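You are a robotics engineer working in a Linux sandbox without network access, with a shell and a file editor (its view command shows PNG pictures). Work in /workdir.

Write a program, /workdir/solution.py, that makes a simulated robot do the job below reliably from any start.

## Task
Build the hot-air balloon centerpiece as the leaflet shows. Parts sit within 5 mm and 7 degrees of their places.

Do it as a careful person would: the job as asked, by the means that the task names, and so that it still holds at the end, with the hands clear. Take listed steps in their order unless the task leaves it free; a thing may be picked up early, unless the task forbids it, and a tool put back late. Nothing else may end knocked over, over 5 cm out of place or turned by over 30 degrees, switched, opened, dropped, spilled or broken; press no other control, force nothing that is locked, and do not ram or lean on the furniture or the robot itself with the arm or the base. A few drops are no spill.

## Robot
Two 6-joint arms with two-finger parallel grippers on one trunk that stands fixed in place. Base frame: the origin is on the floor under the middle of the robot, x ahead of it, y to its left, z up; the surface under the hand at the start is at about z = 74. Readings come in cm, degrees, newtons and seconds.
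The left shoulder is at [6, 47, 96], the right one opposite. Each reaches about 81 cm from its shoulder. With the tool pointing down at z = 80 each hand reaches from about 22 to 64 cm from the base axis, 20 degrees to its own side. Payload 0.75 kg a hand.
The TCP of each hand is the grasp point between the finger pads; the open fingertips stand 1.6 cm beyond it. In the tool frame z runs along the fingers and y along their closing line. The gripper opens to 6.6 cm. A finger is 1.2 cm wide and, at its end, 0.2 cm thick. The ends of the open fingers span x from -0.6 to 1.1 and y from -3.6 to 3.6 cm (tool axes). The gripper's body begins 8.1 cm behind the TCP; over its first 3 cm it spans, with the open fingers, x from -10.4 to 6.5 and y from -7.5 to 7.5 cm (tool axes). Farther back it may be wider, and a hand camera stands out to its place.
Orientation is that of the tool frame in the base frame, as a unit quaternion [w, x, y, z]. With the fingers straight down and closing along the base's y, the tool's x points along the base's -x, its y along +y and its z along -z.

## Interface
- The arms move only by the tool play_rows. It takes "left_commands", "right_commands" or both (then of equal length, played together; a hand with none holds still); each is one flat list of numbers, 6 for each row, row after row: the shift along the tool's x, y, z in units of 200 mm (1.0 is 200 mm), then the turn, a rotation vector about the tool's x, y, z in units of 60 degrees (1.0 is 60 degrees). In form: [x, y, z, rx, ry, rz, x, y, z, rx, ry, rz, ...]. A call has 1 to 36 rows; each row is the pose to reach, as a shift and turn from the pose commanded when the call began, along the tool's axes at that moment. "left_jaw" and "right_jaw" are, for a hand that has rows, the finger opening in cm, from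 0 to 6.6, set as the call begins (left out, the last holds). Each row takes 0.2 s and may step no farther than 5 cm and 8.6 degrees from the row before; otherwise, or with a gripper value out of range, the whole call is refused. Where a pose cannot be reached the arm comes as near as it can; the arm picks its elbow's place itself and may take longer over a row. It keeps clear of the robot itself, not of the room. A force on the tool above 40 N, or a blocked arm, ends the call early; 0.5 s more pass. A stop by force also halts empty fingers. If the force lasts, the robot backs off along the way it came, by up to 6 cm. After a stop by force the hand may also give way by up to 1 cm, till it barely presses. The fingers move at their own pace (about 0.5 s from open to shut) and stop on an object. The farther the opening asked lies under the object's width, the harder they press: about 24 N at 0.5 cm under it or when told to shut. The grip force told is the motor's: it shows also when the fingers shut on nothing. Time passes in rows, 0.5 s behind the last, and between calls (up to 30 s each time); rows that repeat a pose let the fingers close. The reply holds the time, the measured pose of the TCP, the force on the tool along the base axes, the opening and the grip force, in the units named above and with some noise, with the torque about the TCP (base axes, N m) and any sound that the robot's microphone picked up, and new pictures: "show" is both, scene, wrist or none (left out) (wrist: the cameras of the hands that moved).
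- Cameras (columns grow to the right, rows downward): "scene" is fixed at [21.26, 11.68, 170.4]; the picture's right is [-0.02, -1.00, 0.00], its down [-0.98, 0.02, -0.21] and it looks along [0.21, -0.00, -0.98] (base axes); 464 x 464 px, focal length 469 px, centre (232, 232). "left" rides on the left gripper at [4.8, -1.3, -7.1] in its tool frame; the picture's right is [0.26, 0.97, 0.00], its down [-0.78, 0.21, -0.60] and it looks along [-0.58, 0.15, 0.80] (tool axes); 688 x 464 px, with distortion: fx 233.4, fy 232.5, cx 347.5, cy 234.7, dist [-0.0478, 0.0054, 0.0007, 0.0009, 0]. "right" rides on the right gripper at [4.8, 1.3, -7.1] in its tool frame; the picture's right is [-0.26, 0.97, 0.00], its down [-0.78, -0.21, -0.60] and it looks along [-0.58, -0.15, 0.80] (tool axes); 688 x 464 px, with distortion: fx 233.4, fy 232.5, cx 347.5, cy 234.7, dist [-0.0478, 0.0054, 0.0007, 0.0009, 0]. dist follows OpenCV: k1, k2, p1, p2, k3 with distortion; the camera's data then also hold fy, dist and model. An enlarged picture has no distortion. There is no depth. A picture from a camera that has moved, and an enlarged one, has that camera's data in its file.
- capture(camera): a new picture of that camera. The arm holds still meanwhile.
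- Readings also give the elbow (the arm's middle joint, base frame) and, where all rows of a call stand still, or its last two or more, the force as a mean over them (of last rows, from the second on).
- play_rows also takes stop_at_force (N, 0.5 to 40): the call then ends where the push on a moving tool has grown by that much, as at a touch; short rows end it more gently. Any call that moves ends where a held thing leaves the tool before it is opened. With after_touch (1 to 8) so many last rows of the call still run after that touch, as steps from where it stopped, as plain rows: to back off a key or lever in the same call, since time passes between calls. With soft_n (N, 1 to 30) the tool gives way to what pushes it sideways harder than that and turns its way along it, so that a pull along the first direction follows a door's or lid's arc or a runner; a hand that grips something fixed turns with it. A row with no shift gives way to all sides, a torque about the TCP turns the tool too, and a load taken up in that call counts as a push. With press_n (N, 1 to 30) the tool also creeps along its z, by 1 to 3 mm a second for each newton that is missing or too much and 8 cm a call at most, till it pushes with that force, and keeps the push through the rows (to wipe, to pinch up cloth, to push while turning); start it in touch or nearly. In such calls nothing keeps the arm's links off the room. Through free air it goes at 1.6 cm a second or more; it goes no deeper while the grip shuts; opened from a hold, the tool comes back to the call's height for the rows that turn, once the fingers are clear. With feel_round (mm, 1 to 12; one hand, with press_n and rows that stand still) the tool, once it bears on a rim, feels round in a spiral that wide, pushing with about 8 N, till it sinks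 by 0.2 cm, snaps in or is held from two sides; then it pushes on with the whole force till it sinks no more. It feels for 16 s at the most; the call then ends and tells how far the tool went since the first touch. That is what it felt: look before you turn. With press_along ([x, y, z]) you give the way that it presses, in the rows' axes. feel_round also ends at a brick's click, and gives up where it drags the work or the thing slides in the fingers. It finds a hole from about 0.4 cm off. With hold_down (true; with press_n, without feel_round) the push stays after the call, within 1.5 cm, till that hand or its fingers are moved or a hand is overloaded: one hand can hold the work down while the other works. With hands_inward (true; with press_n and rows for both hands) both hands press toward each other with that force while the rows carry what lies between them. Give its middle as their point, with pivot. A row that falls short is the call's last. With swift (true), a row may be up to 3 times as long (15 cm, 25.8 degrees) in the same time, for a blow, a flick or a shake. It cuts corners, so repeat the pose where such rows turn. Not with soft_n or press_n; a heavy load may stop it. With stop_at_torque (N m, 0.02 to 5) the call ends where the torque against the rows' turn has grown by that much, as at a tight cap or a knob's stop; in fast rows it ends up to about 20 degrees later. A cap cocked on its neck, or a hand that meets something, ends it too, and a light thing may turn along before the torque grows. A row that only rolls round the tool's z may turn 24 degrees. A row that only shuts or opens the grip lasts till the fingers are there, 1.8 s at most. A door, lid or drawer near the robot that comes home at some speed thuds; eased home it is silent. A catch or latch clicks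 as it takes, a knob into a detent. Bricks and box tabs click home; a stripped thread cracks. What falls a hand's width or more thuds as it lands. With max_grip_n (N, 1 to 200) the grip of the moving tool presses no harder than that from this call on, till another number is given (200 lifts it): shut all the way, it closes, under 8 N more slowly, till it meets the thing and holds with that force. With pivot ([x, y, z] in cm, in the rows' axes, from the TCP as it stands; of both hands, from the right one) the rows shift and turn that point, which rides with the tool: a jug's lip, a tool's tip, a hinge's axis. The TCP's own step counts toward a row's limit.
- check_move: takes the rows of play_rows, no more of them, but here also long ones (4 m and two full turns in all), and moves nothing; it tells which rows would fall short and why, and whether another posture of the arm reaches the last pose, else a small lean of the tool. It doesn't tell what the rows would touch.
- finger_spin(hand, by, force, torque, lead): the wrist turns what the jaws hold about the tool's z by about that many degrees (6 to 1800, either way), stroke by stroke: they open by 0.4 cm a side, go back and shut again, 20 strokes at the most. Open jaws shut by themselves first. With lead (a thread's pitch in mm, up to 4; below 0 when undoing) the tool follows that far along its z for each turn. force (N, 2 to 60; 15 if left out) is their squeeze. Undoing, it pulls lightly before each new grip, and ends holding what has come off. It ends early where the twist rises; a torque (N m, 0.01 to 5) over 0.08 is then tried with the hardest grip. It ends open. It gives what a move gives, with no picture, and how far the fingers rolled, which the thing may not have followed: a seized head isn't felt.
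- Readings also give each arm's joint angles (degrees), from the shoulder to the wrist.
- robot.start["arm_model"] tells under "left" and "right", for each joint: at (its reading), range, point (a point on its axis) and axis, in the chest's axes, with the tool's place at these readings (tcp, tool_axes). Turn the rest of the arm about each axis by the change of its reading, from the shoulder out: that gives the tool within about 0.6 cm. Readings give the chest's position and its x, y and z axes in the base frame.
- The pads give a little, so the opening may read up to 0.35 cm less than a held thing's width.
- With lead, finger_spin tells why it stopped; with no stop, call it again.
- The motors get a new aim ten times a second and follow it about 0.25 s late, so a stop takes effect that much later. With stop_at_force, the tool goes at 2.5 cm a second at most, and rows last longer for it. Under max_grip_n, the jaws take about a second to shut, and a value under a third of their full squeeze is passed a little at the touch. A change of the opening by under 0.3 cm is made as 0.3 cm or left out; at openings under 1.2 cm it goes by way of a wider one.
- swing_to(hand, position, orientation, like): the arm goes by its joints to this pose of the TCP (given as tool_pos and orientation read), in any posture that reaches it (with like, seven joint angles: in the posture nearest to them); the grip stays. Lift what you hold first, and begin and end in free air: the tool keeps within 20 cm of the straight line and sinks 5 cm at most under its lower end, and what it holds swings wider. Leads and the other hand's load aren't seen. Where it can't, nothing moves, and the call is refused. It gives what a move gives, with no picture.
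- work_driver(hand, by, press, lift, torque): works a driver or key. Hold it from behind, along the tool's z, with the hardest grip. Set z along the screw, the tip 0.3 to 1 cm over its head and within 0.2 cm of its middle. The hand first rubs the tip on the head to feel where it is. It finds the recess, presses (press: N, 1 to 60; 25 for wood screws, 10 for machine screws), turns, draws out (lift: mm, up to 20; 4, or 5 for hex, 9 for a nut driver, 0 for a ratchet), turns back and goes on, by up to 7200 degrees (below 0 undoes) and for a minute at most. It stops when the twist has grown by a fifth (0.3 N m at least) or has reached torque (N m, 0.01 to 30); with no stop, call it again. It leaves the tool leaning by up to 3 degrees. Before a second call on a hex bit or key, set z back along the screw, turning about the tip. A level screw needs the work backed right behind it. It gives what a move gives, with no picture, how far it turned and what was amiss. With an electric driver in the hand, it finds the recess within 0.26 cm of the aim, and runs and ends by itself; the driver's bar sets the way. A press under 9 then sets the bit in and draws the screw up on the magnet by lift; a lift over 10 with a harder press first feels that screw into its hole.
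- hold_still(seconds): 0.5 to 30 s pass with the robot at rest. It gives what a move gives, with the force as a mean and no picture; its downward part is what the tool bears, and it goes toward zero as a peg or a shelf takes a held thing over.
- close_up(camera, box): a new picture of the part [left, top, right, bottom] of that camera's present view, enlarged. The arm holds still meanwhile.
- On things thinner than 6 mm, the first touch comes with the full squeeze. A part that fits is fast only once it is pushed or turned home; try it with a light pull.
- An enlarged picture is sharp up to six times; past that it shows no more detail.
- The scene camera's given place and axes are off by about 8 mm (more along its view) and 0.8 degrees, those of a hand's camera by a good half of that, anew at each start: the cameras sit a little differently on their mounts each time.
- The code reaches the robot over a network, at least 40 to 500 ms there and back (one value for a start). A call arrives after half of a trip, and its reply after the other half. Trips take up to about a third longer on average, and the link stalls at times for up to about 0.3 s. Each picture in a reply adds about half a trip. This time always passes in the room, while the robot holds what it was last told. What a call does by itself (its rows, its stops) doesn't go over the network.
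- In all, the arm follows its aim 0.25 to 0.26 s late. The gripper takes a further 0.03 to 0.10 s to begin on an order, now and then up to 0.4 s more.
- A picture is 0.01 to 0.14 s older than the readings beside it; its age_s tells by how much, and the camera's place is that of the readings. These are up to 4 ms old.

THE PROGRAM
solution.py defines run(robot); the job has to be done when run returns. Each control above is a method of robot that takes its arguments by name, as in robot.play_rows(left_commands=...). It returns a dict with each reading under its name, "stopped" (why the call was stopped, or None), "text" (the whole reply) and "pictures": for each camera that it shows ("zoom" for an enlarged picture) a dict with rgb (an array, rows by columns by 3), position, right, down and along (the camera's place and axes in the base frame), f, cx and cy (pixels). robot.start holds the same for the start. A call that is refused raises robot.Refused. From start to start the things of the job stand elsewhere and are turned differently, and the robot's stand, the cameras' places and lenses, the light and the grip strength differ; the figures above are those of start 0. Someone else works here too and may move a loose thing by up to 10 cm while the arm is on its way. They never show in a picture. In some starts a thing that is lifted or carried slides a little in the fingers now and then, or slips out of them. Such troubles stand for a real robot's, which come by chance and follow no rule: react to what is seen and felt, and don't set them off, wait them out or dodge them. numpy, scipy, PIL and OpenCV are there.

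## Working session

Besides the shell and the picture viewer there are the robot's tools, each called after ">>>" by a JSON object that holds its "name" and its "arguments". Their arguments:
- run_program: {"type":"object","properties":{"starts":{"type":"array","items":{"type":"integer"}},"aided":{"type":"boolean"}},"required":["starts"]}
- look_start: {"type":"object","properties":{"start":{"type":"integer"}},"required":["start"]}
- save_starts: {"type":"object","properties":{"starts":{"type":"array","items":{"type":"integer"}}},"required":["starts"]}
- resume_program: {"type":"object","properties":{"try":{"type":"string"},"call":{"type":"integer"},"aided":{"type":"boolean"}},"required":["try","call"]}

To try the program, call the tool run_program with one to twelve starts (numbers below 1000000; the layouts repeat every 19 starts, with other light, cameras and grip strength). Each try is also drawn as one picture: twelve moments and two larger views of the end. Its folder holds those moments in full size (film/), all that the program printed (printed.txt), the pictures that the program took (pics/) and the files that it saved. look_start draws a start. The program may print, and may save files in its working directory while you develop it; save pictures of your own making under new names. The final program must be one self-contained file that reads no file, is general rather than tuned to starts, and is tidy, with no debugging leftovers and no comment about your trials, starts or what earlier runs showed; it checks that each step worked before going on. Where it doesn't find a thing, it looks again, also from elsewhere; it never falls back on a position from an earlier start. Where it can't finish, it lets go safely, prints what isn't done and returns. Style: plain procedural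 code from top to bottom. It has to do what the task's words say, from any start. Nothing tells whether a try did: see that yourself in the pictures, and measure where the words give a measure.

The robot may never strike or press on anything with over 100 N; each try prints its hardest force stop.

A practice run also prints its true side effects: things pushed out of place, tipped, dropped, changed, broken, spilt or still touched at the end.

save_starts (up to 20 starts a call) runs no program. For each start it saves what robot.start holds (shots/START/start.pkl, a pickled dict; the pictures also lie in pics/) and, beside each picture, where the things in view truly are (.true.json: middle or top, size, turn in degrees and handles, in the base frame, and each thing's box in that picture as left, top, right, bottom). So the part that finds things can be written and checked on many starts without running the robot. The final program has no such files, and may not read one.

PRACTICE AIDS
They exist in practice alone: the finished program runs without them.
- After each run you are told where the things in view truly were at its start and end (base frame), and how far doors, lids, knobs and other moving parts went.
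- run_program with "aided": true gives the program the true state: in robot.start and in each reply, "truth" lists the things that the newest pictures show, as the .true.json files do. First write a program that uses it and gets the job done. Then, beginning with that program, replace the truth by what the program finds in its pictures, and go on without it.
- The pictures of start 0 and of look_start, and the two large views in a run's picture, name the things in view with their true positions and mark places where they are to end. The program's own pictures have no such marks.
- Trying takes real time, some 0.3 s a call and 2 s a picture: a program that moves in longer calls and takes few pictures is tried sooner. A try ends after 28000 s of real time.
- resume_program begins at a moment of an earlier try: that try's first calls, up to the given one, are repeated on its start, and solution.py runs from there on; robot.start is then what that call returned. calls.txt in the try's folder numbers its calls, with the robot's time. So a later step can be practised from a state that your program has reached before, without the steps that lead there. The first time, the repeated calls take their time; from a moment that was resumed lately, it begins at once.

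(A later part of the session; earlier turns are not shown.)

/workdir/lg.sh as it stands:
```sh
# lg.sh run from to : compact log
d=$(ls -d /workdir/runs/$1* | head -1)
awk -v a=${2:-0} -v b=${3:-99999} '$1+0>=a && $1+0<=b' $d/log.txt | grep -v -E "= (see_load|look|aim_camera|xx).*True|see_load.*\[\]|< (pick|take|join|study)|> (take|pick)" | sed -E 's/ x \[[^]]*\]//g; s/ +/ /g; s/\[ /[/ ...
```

```bash
cd /workdir; ls; ls src; wc -l src/*; sh lg.sh 024 | head -300
```

```text
__pycache__
build.sh
cal1.py
cal2.py
cal3.py
devlib.py
dv.py
hz.py
last.sh
lg.sh
lv.sh
mont.py
pics
plot.py
runs
shots
sol.py
solution.py
src
start0
tmp
vis0.py
10_base.py
20_arm.py
30_move.py
35_room.py
40_see.py
42_edges.py
50_parts.py
60_cal.py
70_find.py
80_handle.py
85_insert.py
90_main.py
   86 src/10_base.py
   92 src/20_arm.py
   84 src/30_move.py
  167 src/35_room.py
   75 src/40_see.py
  242 src/42_edges.py
  145 src/50_parts.py
   56 src/60_cal.py
  206 src/70_find.py
  223 src/80_handle.py
  134 src/85_insert.py
   33 src/90_main.py
 1543 total
0 > survey 
0 > find [basket collar straw stand ..]
1 = travel left [-11.69 -11.89 99.24 -0. 92.65 0.31] -> True at [35. 52.88 108.1] F [0.8, 0.1, -0.4] gap 6.59 
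2 = travel right [-11.69 -11.88 99.23 -0. 92.66 0.31] -> True at [34.74 -53.11 107.54] F [-2.2, 0.5, -1.2] gap 6.59 
3 fit [1] basket 1.00 1.00 err [0.04 1.65 0.] yaw 0.1 tilt 0.0/0
4 fit [2] basket 1.00 1.00 err [-0.02 1.4 0.01] yaw 0.2 tilt 0.0/0
4 fit [1] collar 0.96 1.00 err [0.1 1.64 0.] yaw 0.5 tilt 0.0/0
5 fit [3] collar 1.00 1.00 err [-0.05 1.69 0.01] yaw 0.5 tilt 0.0/0
5 fit [1] straw stand 0.23 0.86 
5 fit [1] straw stand 0.25 0.94 
5 fit [1] straw stand 0.59 0.23 
5 fit [1] straw stand 0.18 0.92 
5 fit [1] straw stand 0.19 0.93 
5 fit [1] straw stand 0.12 1.00 
5 fit [1] straw stand 0.00 1.00 
5 fit [1] balloon 0.99 0.85 err [0.3 1.49 0.] yaw 0.4 tilt 0.0/0
6 fit [4] balloon 1.00 1.00 err [0.13 1.47 0.] yaw 0.5 tilt 0.0/0
6 fit [1] sign stand 0.81 0.59 
7 fit [5] sign stand 0.83 1.00 
7 fit [1] cup 0.07 1.00 err [29.51 -11.95 0.] tilt 0.0/0
7 fit [1] cup 0.67 0.28 err [22.31 -40.01 0.] tilt 0.0/0
7 fit [1] cup 0.18 0.52 err [30.3 -7.99 0.] tilt 0.0/0
7 fit [1] cup 0.05 0.33 err [25.45 -41.89 -0.] tilt 0.0/0
7 fit [1] cup 0.00 0.22 err [26.09 -45.23 -0.] tilt 0.0/0
8 fit [6] straw stand 0.78 0.10 
8 fit [6] straw stand 0.16 0.86 
8 fit [6] straw stand 0.09 0.56 
8 fit [6] straw stand 0.13 0.71 
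8 fit [6] straw stand 0.01 0.55 
8 fit [6] straw stand 0.10 0.40 
8 fit [6] straw stand 0.08 0.38 
8 fit [6] cup 0.80 0.28 err [22.32 -40.01 0.] tilt 0.0/0
8 fit [6] cup 0.00 0.00 err [20.65 -46.46 0.] tilt 0.0/0
8 fit [6] cup 0.00 0.03 err [23.04 -46.64 0.] tilt 0.0/0
8 fit [6] cup 0.06 0.28 err [25.23 -41.9 -0.] tilt 0.0/0
9 fit [7] straw stand 0.90 1.00 
10 fit [8] straw stand 0.85 1.00 
10 fit [7] cup 0.06 0.98 err [29.45 -11.89 0.] tilt 0.0/0
10 fit [7] cup 0.12 0.82 err [30.22 -7.89 0.] tilt 0.0/0
10 fit [7] cup 0.02 1.00 err [29.43 0.04 0.] tilt 0.0/0
10 fit [7] cup 0.49 1.00 err [-0.12 1.86 0.] tilt 0.0/0
11 fit [9] cup 0.95 1.00 err [-0.21 1.72 0.] tilt 0.0/0
11 < find -> None [18.6s]
11 > study left straw stand [[0 15 26 ..] [0 15 24 ..] [0 15 24 ..] ..]
12 = travel left [21.62 11.58 98.72 -1.65 63.89 14.97] -> True at [45.22 31.95 93.38] F [0.3, 0.3, -0.7] gap 6.59 
13 fit [10] straw stand 0.10 1.00 
13 fit [10] straw stand 0.58 0.99 
13 fit [10] straw stand 0.35 1.00 
13 fit [10] straw stand 0.87 0.97 
13 = take_fix left straw stand -> True trust 1.00 
14 = travel left [33.77 9.64 95.51 -11.05 70.92 -47.45] -> True at [42.58 27.33 97.35] F [3.4, -1.8, 0.7] gap 6.59 
15 fit [11] straw stand 0.87 1.00 
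15 = take_fix left straw stand -> True trust 0.99 
17 = travel left [14.81 -1.98 111.9 12.88 59.35 82.68] -> True at [40.43 34.74 96.83] F [1.9, 0.0, 0.9] gap 6.59 
18 fit [12] straw stand 0.88 1.00 
18 = take_fix left straw stand -> True trust 1.00 
19 = travel left [50.69 -3.54 117.78 -29.9 63.86 88.97] -> True at [33.87 26.56 97.04] F [1.1, -0.6, 0.9] gap 6.59 
20 fit [13] straw stand 0.86 1.00 
20 = take_fix left straw stand -> True trust 0.93 
20 > study right balloon [[0 15 26 ..] [0 15 24 ..] [0 15 24 ..] ..]
21 = travel left [-11.49 -8.53 95.08 4.52 96.69 0.2] -> True at [34.9 52.84 107.74] F [-0.6, -0.5, -1.8] gap 6.59 
22 = travel right [32.61 44.46 33.97 5.08 94.76 25.37] -> True at [52.92 -14.37 99.65] F [4.0, 1.8, 1.5] gap 6.59 
23 fit [14] balloon 0.14 1.00 err [0.26 1.31 -0.12] yaw 1.4 tilt 0.5/0
23 fit [14] balloon 0.99 1.00 err [0.9 0.83 -0.73] yaw -1.8 tilt 1.7/0
23 = take_fix right balloon -> True err [0.34 0.52 0.] yaw -1.8 tilt 0.0/0 trust 1.00 
24 = travel right [28.48 28.98 69.03 11.4 68.66 67.94] -> True at [51.41 -17.45 96.04] F [3.5, 1.6, -0.2] gap 6.59 
25 fit [15] balloon 0.99 1.00 err [0.12 0.39 0.03] yaw -1.6 tilt 0.4/0
25 = take_fix right balloon -> True err [0.04 0.63 0.] yaw -0.9 tilt 0.0/0 trust 0.99 
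27 = travel right [43.86 34.66 57.91 -10.73 73.58 -69.52] -> True at [49.51 -10.54 97.25] F [3.1, 2.8, 1.4] gap 6.59 
28 fit [16] balloon 0.99 1.00 err [0.15 0.62 0.07] yaw -0.8 tilt 0.8/0
28 = take_fix right balloon -> True err [-0.04 0.65 0.] yaw -0.3 tilt 0.0/0 trust 0.99 
29 = travel right [22.48 18.01 88.67 26.47 50.98 -55.38] -> True at [50.82 -20.53 97.46] F [0.3, 0.1, -0.5] gap 6.59 
30 fit [17] balloon 0.99 1.00 err [-0.14 0.85 0.11] tilt 0.4/0
30 = take_fix right balloon -> True err [-0.05 0.66 0.] yaw -0.1 tilt 0.0/0 trust 0.99 
30 > study left collar [[0 20 24 ..]]
31 = travel right [-12.69 -12.88 100.83 -0.25 89.91 0.68] -> True at [34.78 -53.19 107.86] F [-2.5, 0.0, -0.6] gap 6.59 
32 = travel left [43.59 46.79 33.54 5.05 91.92 -3.2] -> True at [47.08 5.67 97.14] F [-5.9, 6.3, -3.2] gap 6.59 
33 fit [18] collar 0.19 1.00 err [0.38 1.25 0.2] yaw 0.6 tilt 0.4/0
33 fit [18] collar 0.95 1.00 err [0.61 1. 0.36] yaw 0.9 tilt 0.6/0
33 = take_fix left collar -> True err [0.61 1.03 0.] yaw 1.1 tilt 0.0/0 trust 0.87 
33 > study left basket [[0 20 24 ..]]
34 = travel left [46.81 10.97 92.57 4.52 79.56 -2.87] -> True at [32.36 17.1 96.64] F [3.1, -3.3, 1.1] gap 6.59 
35 fit [19] basket 0.35 1.00 err [0.36 1.29 -0.06] yaw 0.7 tilt 1.9/0
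35 fit [19] basket 0.95 1.00 err [0.38 0.83 0.05] yaw 0.5 tilt 0.5/0
35 = take_fix left basket -> True err [0.37 0.8 0.] yaw 0.4 tilt 0.0/0 trust 0.93 
35 > study left sign stand [[0 20 24 ..]]
36 = travel left [17.18 40.32 46.17 12.97 92.3 50.97] -> True at [56.2 27.58 96.98] F [-6.2, 2.5, -0.8] gap 6.59 
37 fit [20] sign stand 0.55 1.00 
37 fit [20] sign stand 0.86 1.00 
37 = take_fix left sign stand -> True trust 0.96 
37 > study left cup [[0 20 24 ..]]
38 = travel left [22.22 -18.79 125.67 5.61 65.24 -6.27] -> True at [30.61 35.77 97.93] F [0.7, 1.0, -0.3] gap 6.59 
39 fit [21] cup 0.22 1.00 err [-0.25 1.29 -0.05] tilt 2.2/0
39 fit [21] cup 0.99 1.00 err [-0.08 0.75 -0.] tilt 1.5/0
39 = take_fix left cup -> True err [-0.13 0.75 0.] tilt 0.0/0 trust 0.85 
39 < survey -> None [33.6s]
39 > place_basket 
39 > shift basket [[9.00 <[34.5 2. 74.] y180 t0>] [8.00 <[34.5 2. 74.] y-150 t0>] [7.00 <[34.5 2. 74.] y-120 t0>] ..]
40 = travel left [-11.28 -9.13 96.16 4.52 96.03 0.13] -> True at [34.78 52.78 107.73] F [-1.9, 0.7, -1.6] gap 6.59 
40 = plan_carry basket [[9.00 <[34.5 2. 74.] y180 t0>] [8.00 <[34.5 2. 74.] y-150 t0>] [7.00 <[34.5 2. 74.] y-120 t0>] ..] -> [left <[0.3 3.07 4.25] y0 t180> <[34.5 2. 74.] y-30 t0>] 
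41 = travel left [44.73 26.58 99.42 4.52 57.05 50.71] -> True at [35.18 16.37 82.33] F [-0.9, 0.9, 0.8] gap 4.0 
42 fit [22] basket 0.94 0.84 err [0.36 0.79 -0.03] yaw 0.6 tilt 0.5/0
45 = settle left <[34.89 16.38 80.86] y159 t180> True at [34.84 16.41 80.7] F [0.1, -0.1, -0.2] gap 4.0 
47 = settle left <[34.89 16.4 78.26] y159 t180> True at [34.91 16.29 78.3] F [0.6, -1.8, -0.2] gap 4.0 
48 fit [23] basket 0.96 0.75 err [0.32 0.8 -0.07] yaw 0.6 tilt 0.5/0
49 = set_jaw left 0 30 -> None at [34.94 16.35 78.29] F [1.7, -2.4, 1.4] gap 2.14 
50 along <[34.94 16.35 82.09] y124 t179> miss [-0.35 0.39 -0.7 1.02 0.84 0.18] at [34.59 16.73 81.39] F [0.0, -0.7, -4.8] gap 2.11 
51 = travel left [52.88 45.61 68.17 4.45 69.09 22.28] -> True at [36.26 4.74 79.97] F [0.1, 1.0, -3.1] gap 2.11 
52 fit [24] basket 0.94 0.71 err [0.57 0.77 -0.04] yaw 0.9 tilt 0.5/1
53 along <[36.35 4.59 78.06] y-179 t180> miss [0.08 -0.06 0.24 0.18 -0.25 0.22] at [36.42 4.54 78.3] F [0.4, 0.0, 4.0] gap 2.11 
55 = set_jaw left 4.00 -> None at [36.38 4.63 78.33] F [-3.8, 4.2, 0.7] gap 4.03 
56 = let_go left -> None at [36.17 4.68 82.71] F [1.5, -0.8, -1.3] gap 4.03 
57 fit [25] basket 0.93 0.80 err [0.65 0.73 -0.05] yaw 1.1 tilt 0.6/0
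57 < shift -> None 
57 < place_basket -> None [3.1s]
57 > study left basket [[0 15 18 ..] [0 10 17 ..] [0 10 17 ..] ..]
58 = travel left [47.49 39.52 71.58 23.67 71.51 40.12] -> True at [35.14 4.01 85.08] F [1.5, -2.1, -1.4] gap 4.03 
59 fit [26] basket 0.95 0.95 err [0.71 0.7 -0.05] yaw 1.1 tilt 0.6/0
59 = take_fix left basket -> True err [0.71 0.7 0.] yaw 1.0 tilt 0.0/0 trust 0.87 
61 = travel left [67.52 36.43 80.61 -22.78 55.83 -84.07] -> True at [31.54 0.07 84.46] F [1.1, -1.8, -1.2] gap 4.03 
62 fit [27] basket 0.94 0.93 err [0.71 0.8 -0.02] yaw 1.0 tilt 0.9/0
62 = take_fix left basket -> True err [0.71 0.75 0.] yaw 1.2 tilt 0.0/0 trust 0.79 
64 = travel left [46.3 45.57 62.75 25.53 78.99 45.51] -> True at [36. 3.36 84.8] F [1.8, -1.4, -0.1] gap 4.03 
65 fit [28] basket 0.95 0.96 err [0.75 0.73 -0.04] yaw 1.3 tilt 0.6/0
65 = take_fix left basket -> True err [0.71 0.74 0.] yaw 1.1 tilt 0.0/0 trust 0.86 
66 = travel left [62.04 33.23 84.32 -8.81 55.51 51.13] -> True at [31.66 2.89 84.18] F [2.5, -4.9, -0.9] gap 4.03 
67 fit [29] basket 0.97 0.88 err [0.66 0.78 0.02] yaw 1.0 tilt 0.7/0
67 = take_fix left basket -> True err [0.71 0.74 0.] yaw 1.2 tilt 0.0/0 trust 0.72 
68 = travel left [45.28 42.36 69.73 26.04 69.7 -34.28] -> True at [36.97 4.2 84.22] F [-4.0, 5.0, -0.2] gap 4.03 
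69 fit [30] basket 0.88 0.90 err [0.68 0.69 0.] yaw 1.2 tilt 0.4/0
69 = take_fix left basket -> True err [0.7 0.76 0.] yaw 1.3 tilt 0.0/0 trust 0.95 
70 = travel left [47.35 24.75 114.85 82.6 18.92 -98.31] -> True at [33.97 7.05 82.41] F [2.3, -1.8, -1.1] gap 4.03 
71 fit [31] basket 0.96 0.95 err [0.7 0.69 0.02] yaw 1.3 tilt 0.5/0
71 = take_fix left basket -> True err [0.71 0.76 0.] yaw 1.5 tilt 0.0/0 trust 0.92 
71 > study right basket [[0 15 18 ..] [0 10 17 ..] [0 10 17 ..] ..]
72 = travel left [-11.27 -9.16 96.18 4.46 96. -0.31] -> True at [34.94 52.53 108.25] F [1.4, 0.9, 0.1] gap 4.03 
73 = travel right [62.81 48.62 53.73 -10.07 78.68 -22.3] -> True at [34.2 1.03 86.12] F [-2.4, -7.3, 0.2] gap 6.59 
74 fit [32] basket 0.97 0.97 err [-0.07 0.56 -0.04] yaw 0.1 tilt 0.2/0
74 = take_fix right basket -> True err [0.17 0.65 0.] yaw 0.7 tilt 0.0/0 trust 1.00 
75 = travel right [51.95 46.48 61.57 14.68 75.38 38.61] -> True at [35.4 -1.69 83.78] F [3.9, 6.0, -0.4] gap 6.59 
76 fit [33] basket 1.00 0.94 err [0.04 0.7 -0.08] yaw 0.6 tilt 0.2/0
76 = take_fix right basket -> True err [0.13 0.67 0.] yaw 0.7 tilt 0.0/0 trust 0.98 
77 = travel right [61.82 56.88 40.07 -6.79 89.87 -15.36] -> True at [34.85 0.99 84.39] F [0.3, -0.7, 0.0] gap 6.59 
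78 fit [34] basket 0.98 0.97 err [0.18 0.66 -0.] yaw 0.7 tilt 0.1/0
78 = take_fix right basket -> True err [0.14 0.67 0.] yaw 0.7 tilt 0.0/0 trust 0.99 
79 = travel right [48.39 41.23 74.22 21.88 60.97 -32.57] -> True at [36.63 -2.77 82.91] F [1.8, 3.5, -0.4] gap 6.59 
80 fit [35] basket 0.97 0.96 err [0.1 0.75 0.05] yaw 0.7 tilt 0.7/0
80 = take_fix right basket -> True err [0.13 0.66 0.] yaw 0.7 tilt 0.0/0 trust 0.90 
81 = travel right [67.07 35.07 83.24 -16.55 53.3 72.48] -> True at [31.15 -1.21 83.73] F [1.8, 3.7, -0.4] gap 6.59 
82 fit [36] basket 0.93 0.92 err [0.15 0.64 0.02] yaw 0.5 tilt 0.4/0
82 = take_fix right basket -> True err [0.14 0.64 0.] yaw 0.7 tilt 0.0/0 trust 0.94 
83 = travel right [50.77 25.48 116.18 87.19 12.97 -104.45] -> True at [33.61 -5.48 81.74] F [-0.2, -1.4, -1.2] gap 6.59 
84 fit [37] basket 0.90 0.88 err [0.16 0.62 0.02] yaw 0.6 tilt 0.5/0
84 = take_fix right basket -> True err [0.11 0.64 0.] yaw 0.6 tilt 0.0/0 trust 0.93 
84 SAVED s0 call 84
84 [1.02 0.41 -0.51 -4.46 -2.92 1.14 -1.56 0.29 -0.2 0.24 -0.02 -0.04 0.59 -0.2 -0.03]
84 [0.32 0.49 -0.21 0.35 2.22 -1.65 1.12 0.42 0.28 0.27 0.18 -0.82 -0. -0.43 -0.04]
84 > join board basket <[0. -6.5 0.5] y0 t0> 1.10
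85 = travel right [-13.29 -14.28 101.82 -0.35 89.96 0.68] -> True at [34.54 -53.15 107.36] F [-2.6, 0.5, -2.7] gap 6.59 
85 = plan_carry board [[0 <[30.86 -3.77 74.5] y-30 t0>]] -> [left <[-0.11 0. 5.52] y0 t165> <[30.86 -3.77 74.5] y-30 t0>] 
86 = travel left [21.62 53.86 45.99 18.73 77.59 -70.98] -> True at [57.39 19.57 83.91] F [1.0, -0.3, 0.8] gap 2.21 
87 fit [38] board 0.87 0.86 err [-0.07 0.78 -0.01] yaw 0.6 tilt 0.1/0
90 = settle left <[57.43 19.76 82.73] y-90 t165> True at [57.47 19.92 82.35] F [1.2, -0.1, -0.1] gap 2.21 
91 = settle left <[57.43 19.09 80.22] y-90 t165> True at [57.4 19.18 80.24] F [-1.5, 1.0, -0.2] gap 2.21 
92 fit [39] board 0.92 0.86 err [-0.07 0.77 -0.] yaw 0.6 tilt 0.2/0
93 = set_jaw left 0 20 -> None at [57.45 19.18 80.25] F [4.3, -1.9, 3.0] gap 0.29 
94 along <[57.45 19.18 84.05] y-90 t165> miss [-0.19 0.14 -0.97 0.47 0.82 -0.06] at [57.26 19.32 83.08] F [-2.5, -0.7, -2.4] gap 0.29 
94 > insert left basket <[0. -6.5 0.5] y0 t0> 1.10
96 = travel left [62.25 32.23 92.74 -2.55 28.64 38.93] -> True at [30.45 -1.52 83.25] F [-1.4, 0.7, -0.2] gap 0.29 [9.1s]
97 = travel right [49.3 22.93 125.88 86.36 19.06 -68.45] -> True at [28.38 -9.2 79.82] F [2.2, 1.1, -0.2] gap 6.59 
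97 > enter left basket <[0. -6.5 1.6] y0 t0> [-0.64 0.77 0.] right
99 fit [40, 41] board 0.70 0.60 err [0.07 0.7 -0.05] yaw -0.4 tilt 17.8/18 | basket 0.78 0.82 err [0.12 0.7 -0.03] yaw 0.6 tilt 0.5/0
102 = settle left <[30.45 -2.29 81.59] y-83 t150> [1.2 -0.1 5.41] 0.15 3 -> True at [30.51 -2.36 81.74] F [-0.9, 1.7, 0.2] gap 0.29 
104 fit [42, 43] board 0.65 0.80 err [0.05 0.77 0.04] yaw -0.8 tilt 18.1/18 | basket 0.77 0.61 err [0.12 0.7 -0.02] yaw 0.6 tilt 0.5/0
105 = settle left <[30.49 -2.28 81.35] y-84 t151> [1.2 -0.11 5.41] 0.07 8 -> True at [30.48 -2.3 81.44] F [-2.0, 3.9, 0.1] gap 0.29 
107 along <[30.7 -3.48 80.29] y-26 t165> miss [0.55 0.51 0.33 0.66 -0.09 0.16] at [31.25 -2.97 80.62] F [-5.1, 17.0, 5.4] gap 0.29 
109 fit [44, 45] board 0.73 0.50 err [0.09 0.69 0.01] yaw 0.6 tilt 0.7/0 | basket 0.82 0.60 err [0.03 0.72 0.] yaw 0.1 tilt 0.4/0
109 < enter -> True [3.4s]
110 along <[31.31 -2.94 79.92] y-24 t165> miss [0.11 -0.16 0.58 -0.35 -0.07 -0.37] at [31.42 -3.1 80.5] F [-1.7, 5.6, 8.0] gap 0.29 
111 along <[31.37 -3.04 79.84] y-24 t165> miss [0.16 -0.23 0.49 -0.6 -0.34 -0.1] at [31.53 -3.27 80.34] F [-1.8, 4.2, 5.0] gap 0.29 
112 along <[31.43 -3.14 79.84] y-24 t165> miss [0.13 -0.14 0.46 -0.25 0.02 0.06] at [31.57 -3.28 80.3] F [-1.8, 6.1, 3.5] gap 0.29 
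114 = set_jaw left 2.20 -> None at [31.56 -3.24 80.36] F [-3.8, 9.3, 2.4] gap 2.21 
115 = let_go left -> None at [30.53 -2.81 84.52] F [0.6, -2.8, -0.9] gap 2.21 
115 < insert -> True [12.9s]
115 = travel right [-13.29 -14.28 101.82 -0.35 89.96 0.68] -> False at [28.5 -9.55 79.72] F [0.2, -0.8, -1.4] gap 6.59 [10.3s]
116 = travel left [58.99 20.23 110.72 11.45 11.14 -9.21] -> True at [30.14 1.94 87.35] F [1.3, -2.4, -1.8] gap 2.21 
117 fit [46] board 0.90 0.86 err [0.21 0.85 0.01] yaw 0.3 tilt 0.4/0 | basket 0.85 0.88 err [0.16 0.8 -0.01] yaw 0.7 tilt 0.5/0
117 fit [46] board 0.90 0.86 err [0.23 0.83 -0.] yaw 0.4 tilt 0.5/0 | basket 0.85 0.88 err [0.16 0.8 -0.01] yaw 0.7 tilt 0.5/0
117 = inspect left board basket <[0. -6.5 0.5] y0 t0> -> [-0.03 0.06 0.04 0.08 0.11 -0.37] [11.7s]
117 SAVED s1 call 117
117 > join cup basket <[0. 0. 2.2] y0 t0> 1.80
118 = travel left [-11.6 -9.52 96.55 4.46 95.99 0.27] -> True at [35.13 52.29 108.37] F [1.0, 0.2, 0.3] gap 2.21 
119 = travel right [-13.29 -14.28 101.82 -0.35 89.96 0.68] -> True at [34.77 -52.98 107.9] F [-3.6, 0.4, -0.1] gap 6.59 
119 = plan_carry cup [[0 <[34.94 2.43 76.21] y-28 t1>]] -> [left <[0.3 0. 3.95] y0 t180> <[34.94 2.43 76.21] y-48 t1>] 
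120 = travel left [27.43 12.83 123.6 4.46 46.6 -9.7] -> True at [33.87 31.26 82.24] F [0.7, 0.4, -0.7] gap 6.59 
121 fit [47] cup 1.00 1.00 err [-0.18 0.62 -0.06] tilt 0.1/0
123 = settle left <[33.86 31.33 80.49] y90 t180> True at [33.9 31.26 80.52] F [-1.5, 0.3, -1.2] gap 6.59 
127 = settle left <[33.86 31.34 77.89] y90 t180> True at [33.89 31.35 77.9] F [0.4, -0.2, -1.6] gap 6.59 
128 fit [48] cup 0.97 1.00 err [-0.15 0.62 -0.07] tilt 0.1/0
129 = set_jaw left 0 10 -> None at [33.89 31.35 77.92] F [1.2, -0.5, 0.6] gap 4.19 
130 along <[33.89 31.35 81.72] y156 t180> miss [-0.05 -0.05 -0.02 -0.2 0.13 0.33] at [33.84 31.3 81.7] F [0.4, -0.3, -0.8] gap 4.19 
130 > insert left basket <[0. 0. 2.2] y-20 t0> 1.80
132 = travel left [54.99 45.09 60.67 3.84 77.16 6.83] -> True at [35.07 2.43 83.93] F [-0.5, 0.5, -0.4] gap 4.19 
132 > enter left basket <[-0. -0. 4.] y-20 t0> [1. 0. 0.] None
133 fit [49] cup 0.99 0.98 err [0.08 0.73 -0.08] tilt 1.0/1 | basket 0.99 0.44 err [0.02 0.67 -0.01] yaw 0.5 tilt 0.4/0
134 = settle left <[35.04 2.11 82.62] y-139 t179> [0.27 -0.11 4.02] 0.15 3 -> True at [35. 2.18 82.5] F [-4.9, 6.2, -0.3] gap 4.19 
135 fit [50] cup 0.99 0.98 err [0.11 0.64 -0.09] tilt 0.7/1 | basket 0.95 0.48 err [0.04 0.66 -0.] yaw 0.5 tilt 0.5/0
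138 = settle left <[35.09 2.07 82.38] y-102 t178> [0.23 -0.13 4.02] 0.07 8 -> True at [35.09 2.07 82.25] F [-1.3, 1.9, -0.5] gap 4.19 
139 along <[35.09 2.08 81.33] y-102 t178> miss [-0.05 0.03 -0.24 0.24 0.08 0.03] at [35.05 2.11 81.09] F [-3.4, 3.5, -0.2] gap 4.19 
140 fit [51] cup 0.97 0.91 err [0.06 0.62 -0.12] tilt 0.6/2 | basket 0.90 0.53 err [0.04 0.67 -0.02] yaw 0.6 tilt 0.5/0
140 < enter -> True 
141 along <[35.13 2.12 80.41] y-101 t178> miss [-0.05 -0.02 -0.13 0.22 0.05 0.04] at [35.07 2.1 80.28] F [-1.7, 2.7, -1.0] gap 4.19 
143 = set_jaw left 6.60 -> None at [35.08 2.09 80.3] F [-1.2, 1.4, 0.6] gap 6.59 
144 = let_go left -> None at [34.95 1.95 84.8] F [0.9, -1.7, -0.4] gap 6.59 
144 < insert -> True 
145 = travel left [53.4 22.1 108.24 5.23 22.69 -2.32] -> True at [33.46 6.96 84.67] F [0.3, 0.6, -0.9] gap 6.59 
146 fit [52] cup 0.90 0.81 err [0.11 0.58 -0.14] tilt 0.9/0 | basket 0.82 0.66 err [0.05 0.71 0.01] yaw 0.6 tilt 0.3/0
146 fit [52] cup 0.92 0.81 err [0.13 0.56 -0.17] tilt 0.4/0 | basket 0.82 0.66 err [0.05 0.71 0.01] yaw 0.6 tilt 0.3/0
146 = inspect left cup basket <[0. 0. 2.2] y0 t0> -> [0.11 -0.07 -0.18 0.32 0.12 -0.04] 
146 SAVED s2 call 146
146 > join straw 1 basket <[2.8 -2.8 1.] y0 t0> 3.00
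147 = travel left [-11.6 -9.52 96.55 4.46 95.99 0.27] -> True at [34.79 52.45 108.18] F [-2.1, 0.1, -0.4] gap 6.59 
147 = plan_carry straw 1 [[0 <[35.97 -1.45 75.02] y-28 t0>]] -> [left <[0.11 -0. 9.12] y180 t165> <[35.97 -1.45 75.02] y132 t0>] 
148 = travel left [24.09 20.78 98.71 2.47 48.62 5.57] -> True at [47.67 27.3 87.53] F [-3.6, 2.2, -1.1] gap 2.59 
149 fit [53] straw 1 0.95 0.73 err [-0.21 0.72 -0.04] tilt 0.3/0
150 = settle left <[48.15 27.42 86.2] y-22 t165> True at [48.16 27.29 86.23] F [-1.8, 1.1, -0.9] gap 2.59 
154 = settle left <[48.79 27.18 83.69] y-22 t165> True at [48.66 27.26 83.54] F [-0.3, 0.0, -0.5] gap 2.59 
155 fit [54] straw 1 0.95 0.73 err [-0.2 0.72 -0.03] tilt 0.3/0
156 = set_jaw left 0 20 -> None at [48.75 27.31 83.57] F [-1.6, 0.8, 0.2] gap 0.9 
157 along <[48.75 27.31 87.37] y-20 t165> miss [0.03 -0.01 -0.05 -0.05 -0.18 -0.2] at [48.78 27.3 87.32] F [0.1, -1.0, -0.7] gap 0.9 
157 > insert left basket <[2.8 -2.8 1.] y160 t0> 3.00
158 = travel left [66.34 34.8 75.42 -23.32 57.29 28.86] -> True at [33.2 -1.77 88.8] F [-1.0, 1.0, -0.5] gap 0.9 
158 > enter left basket <[2.8 -2.8 4.] y160 t0> [0.5 0.87 0.] None
159 fit [55] straw 1 0.88 0.82 err [0.01 0.74 0.06] tilt 19.9/19 | basket 0.99 0.54 err [0.05 0.67 -0.] yaw 0.5 tilt 0.4/0
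160 = settle left <[33.44 -1.84 87.31] y20 t152> [2.05 -0.08 8.76] 0.15 3 -> True at [33.43 -1.94 87.1] F [1.3, -3.7, 0.6] gap 0.9 
161 fit [56] straw 1 0.89 0.82 err [0.02 0.69 0.04] tilt 18.7/18 | basket 0.92 0.54 err [0.04 0.7 -0.01] yaw 0.5 tilt 0.5/0
166 = settle left <[33.45 -1.83 87.04] y20 t152> [2.06 -0.09 8.75] 0.07 8 -> True at [33.53 -1.81 87.07] F [2.1, -1.8, -1.2] gap 0.9 
168 along <[35.84 -1.34 86.18] y-47 t166> miss [-0.08 0.03 0.08 0.23 0.01 0.02] at [35.75 -1.32 86.27] F [-4.0, 4.8, -1.0] gap 0.9 
169 fit [57] straw 1 0.83 0.66 err [-0.05 0.73 -0.03] tilt 0.7/1 | basket 0.95 0.57 err [0.02 0.68 -0.02] yaw 0.5 tilt 0.5/0
169 < enter -> True 
170 along <[35.88 -1.35 85.56] y-46 t166> miss [-0.05 0.02 0.09 0.07 0.01 0.23] at [35.83 -1.33 85.65] F [-2.7, 4.8, -0.6] gap 0.9 
171 along <[35.86 -1.35 84.95] y-46 t166> miss [-0.01 0.01 -0.08 0.16 -0.05 0.05] at [35.85 -1.34 84.87] F [0.5, 0.4, -0.8] gap 0.9 
172 along <[35.88 -1.34 84.17] y-46 t166> miss [-0.01 -0.03 0.05 -0.01 -0.03 0.06] at [35.86 -1.37 84.22] F [0.6, -0.9, -1.0] gap 0.9 
173 along <[35.88 -1.37 83.82] y-46 t166> miss [0.01 0.01 0.27 0.05 -0.07 0.12] at [35.89 -1.36 84.09] F [-3.7, 5.1, -1.2] gap 0.9 
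175 = set_jaw left 2.60 -> None at [35.9 -1.27 84.12] F [-2.6, 3.8, -0.4] gap 2.59 
176 = let_go left -> None at [35.21 -0.68 88.8] F [1.6, -1.4, -0.1] gap 2.59 
176 < insert -> True 
177 = travel left [68.15 19.77 103.5 -45.66 37.31 77.09] -> True at [30.57 2.77 90.46] F [1.1, -2.4, -0.8] gap 2.59 
178 fit [58] straw 1 0.87 0.68 err [0.01 0.7 -0.] tilt 0.2/0 | basket 0.91 0.65 err [0.04 0.67 -0.01] yaw 0.5 tilt 0.6/0
178 fit [58] straw 1 0.91 0.68 err [-0.03 0.73 0.03] tilt 0.2/0 | basket 0.91 0.65 err [0.04 0.67 -0.01] yaw 0.5 tilt 0.6/0
178 = inspect left straw 1 basket <[2.8 -2.8 1.] y0 t0> -> [-0.08 0.04 0.03 -0.05 0.37 -0.11] 
178 SAVED s3 call 178
178 > join straw 2 basket <[-2.8 -2.8 1.] y0 t0> 3.00
179 = travel left [-11.6 -9.52 96.55 4.46 95.99 0.27] -> True at [34.78 52.64 108.3] F [-1.7, -0.3, -1.1] gap 2.59 
179 = plan_carry straw 2 [[0 <[31.04 1.17 74.96] y-28 t1>]] -> [left <[-0.3 -0. 9.1] y0 t180> <[31.04 1.17 74.96] y112 t1>] 
180 = travel left [26.15 23.29 92.89 4.46 66.85 6.44] -> True at [44.12 26.91 87.87] F [-1.2, -0.2, 0.1] gap 2.59 
181 fit [59] straw 2 0.88 0.74 err [-0.15 0.69 -0.06] tilt 0.3/0
182 = settle left <[44.03 27.02 86.24] y-165 t180> True at [44.07 26.95 86.18] F [-1.2, 0.0, -0.2] gap 2.59 
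183 = settle left <[44.03 27.01 83.64] y-165 t180> True at [44.03 27.06 83.79] F [-1.1, 0.9, -0.6] gap 2.59 
184 fit [60] straw 2 0.91 0.74 err [-0.17 0.67 -0.04] tilt 0.4/0
185 = set_jaw left 0 20 -> None at [44.09 27.02 83.79] F [1.5, -0.2, -0.2] gap 0.9 
186 along <[44.09 27.02 87.59] y-85 t180> miss [0.13 -0.09 -0.09 -0.33 -0.36 0.07] at [44.22 26.93 87.5] F [1.9, -0.7, -0.2] gap 0.9 
186 > insert left basket <[-2.8 -2.8 1.] y140 t0> 3.00
187 = travel left [57.75 22.77 92.4 7.74 49.65 -12.87] -> True at [30.05 3.56 89.02] F [-1.1, -0.8, -0.1] gap 0.9 
187 > enter left basket <[-2.8 -2.8 4.] y140 t0> [1. 0. 0.] None
188 fit [61] straw 2 0.95 0.85 err [0.05 0.74 0.02] tilt 18.0/17 | basket 0.91 0.66 err [0.08 0.68 -0.02] yaw 0.6 tilt 0.5/0
191 = settle left <[30.3 3.18 87.54] y-68 t162> [0.43 -0.06 9.15] 0.15 3 -> True at [30.18 3.17 87.37] F [-0.3, -1.3, -0.7] gap 0.9 
192 fit [62] straw 2 0.95 0.82 err [0.03 0.72 0.16] tilt 17.9/17 | basket 0.93 0.64 err [0.06 0.68 0.] yaw 0.6 tilt 0.5/0
199 = settle left <[30.32 3.13 87.27] y-68 t162> [0.43 -0.08 9.1] 0.07 8 -> True at [30.29 3.14 87.19] F [-1.1, 0.6, -1.0] gap 0.9 
201 along <[31.24 0.83 86.28] y171 t180> miss [0.12 -0.38 0.93 -0.89 -0.4 -0.17] at [31.36 0.45 87.21] F [-3.2, 5.9, 2.2] gap 0.9 
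202 fit [63] straw 2 0.89 0.85 err [0.05 0.68 0.05] tilt 2.0/3 | basket 0.93 0.60 err [0.06 0.69 -0.02] yaw 0.6 tilt 0.6/0
203 along <[31.46 0.45 88.09] y-46 t179> miss [-0.05 -0.23 -0.1 -0.22 0.19 -0.14] at [31.41 0.21 87.99] F [2.3, -4.4, 0.2] gap 0.9 
203 < enter -> False 
203 > enter left basket <[-2.8 -2.8 4.] y140 t0> [1. 0. 0.] None
204 fit [64] straw 2 0.92 0.85 err [0.03 0.71 0.05] tilt 1.7/2 | basket 0.94 0.61 err [0.05 0.68 -0.04] yaw 0.6 tilt 0.5/0
211 = settle left <[30.27 3.19 87.26] y-65 t159> [0.82 -0.15 9.11] 0.07 8 -> True at [30.25 3.19 87.28] F [1.0, -2.3, -0.3] gap 0.9 
213 along <[31.2 0.87 86.29] y-40 t177> miss [0.08 -0.36 0.91 -1.05 -0.34 -0.08] at [31.28 0.52 87.19] F [-0.8, 3.5, 4.2] gap 0.9 
214 fit [65] straw 2 0.94 0.83 err [-0.01 0.73 0.04] tilt 0.7/1 | basket 0.94 0.61 err [0.07 0.7 -0.02] yaw 0.6 tilt 0.6/0
215 along <[31.41 0.52 88.09] y-47 t176> miss [-0.08 -0.22 -0.13 -0.11 0.3 -0.3] at [31.32 0.3 87.96] F [2.7, -6.1, 1.4] gap 0.9 
215 < enter -> False 
215 > enter left basket <[-2.8 -2.8 4.] y140 t0> [1. 0. 0.] None
216 fit [66] straw 2 0.92 0.83 err [0. 0.69 -0.] tilt 0.6/1 | basket 0.96 0.62 err [0.05 0.65 -0.03] yaw 0.6 tilt 0.5/0
217 = settle left <[30.26 3.19 87.27] y-66 t158> [1.03 -0.14 9.1] 0.07 8 -> True at [30.27 3.18 87.16] F [1.4, -1.5, -0.8] gap 0.9 
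219 along <[31.19 0.87 86.31] y-50 t176> miss [-0.04 -0.1 0.04 0.02 0.38 -0.11] at [31.15 0.77 86.35] F [0.3, -2.1, 0.3] gap 0.9 
220 fit [67] straw 2 0.94 0.68 err [0.06 0.68 0.09] tilt 0.7/1 | basket 0.92 0.54 err [0.06 0.67 -0.03] yaw 0.5 tilt 0.6/0
220 < enter -> True 
221 along <[31.24 0.82 85.63] y-51 t175> miss [-0.03 -0.14 0.33 -0.29 0.14 -0.27] at [31.21 0.68 85.95] F [0.1, -0.8, 1.3] gap 0.9 
222 along <[31.22 0.73 85.25] y-51 t175> miss [-0.02 -0.03 0.14 -0.08 0.27 -0.28] at [31.19 0.71 85.39] F [-0.6, 0.7, 0.2] gap 0.9 
223 along <[31.2 0.77 84.7] y-51 t175> miss [-0.02 -0.04 0.01 0.05 0.21 -0.35] at [31.18 0.72 84.71] F [-1.1, 0.2, -1.4] gap 0.9 
224 along <[31.2 0.79 84.01] y-51 t175> miss [-0.01 -0.13 0.17 0.02 0.21 -0.38] at [31.18 0.66 84.18] F [0.1, 0.3, 2.2] gap 0.9 
226 = set_jaw left 2.60 -> None at [31.22 0.53 84.36] F [0.7, 0.9, 0.2] gap 2.59 
227 = let_go left -> None at [30.95 0.66 89.14] F [2.3, -3.8, 0.3] gap 2.59 
227 < insert -> True 
228 = travel left [56.29 8.24 121.45 18.06 12.65 -17.18] -> True at [29.04 7.85 90.67] F [-0.4, 0.8, -0.8] gap 2.59 
229 fit [68] straw 2 0.94 0.68 err [0.15 0.83 -0.07] tilt 0.8/0 | basket 0.81 0.64 err [0.2 0.9 -0.02] yaw 0.8 tilt 0.6/0
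229 fit [68] straw 2 0.91 0.68 err [0.19 0.77 -0.07] tilt 0.4/0 | basket 0.81 0.64 err [0.2 0.9 -0.02] yaw 0.8 tilt 0.6/0
229 = inspect left straw 2 basket <[-2.8 -2.8 1.] y0 t0> -> [-0.03 0.05 -0.03 0.48 0.39 -1.27] 
229 SAVED s4 call 229
229 > join straw 3 basket <[2.8 2.8 1.] y0 t0> 3.00
230 = travel left [-11.6 -9.52 96.55 4.46 95.99 0.27] -> True at [34.91 52.21 108.26] F [-1.4, -0.6, -0.4] gap 2.59 
```

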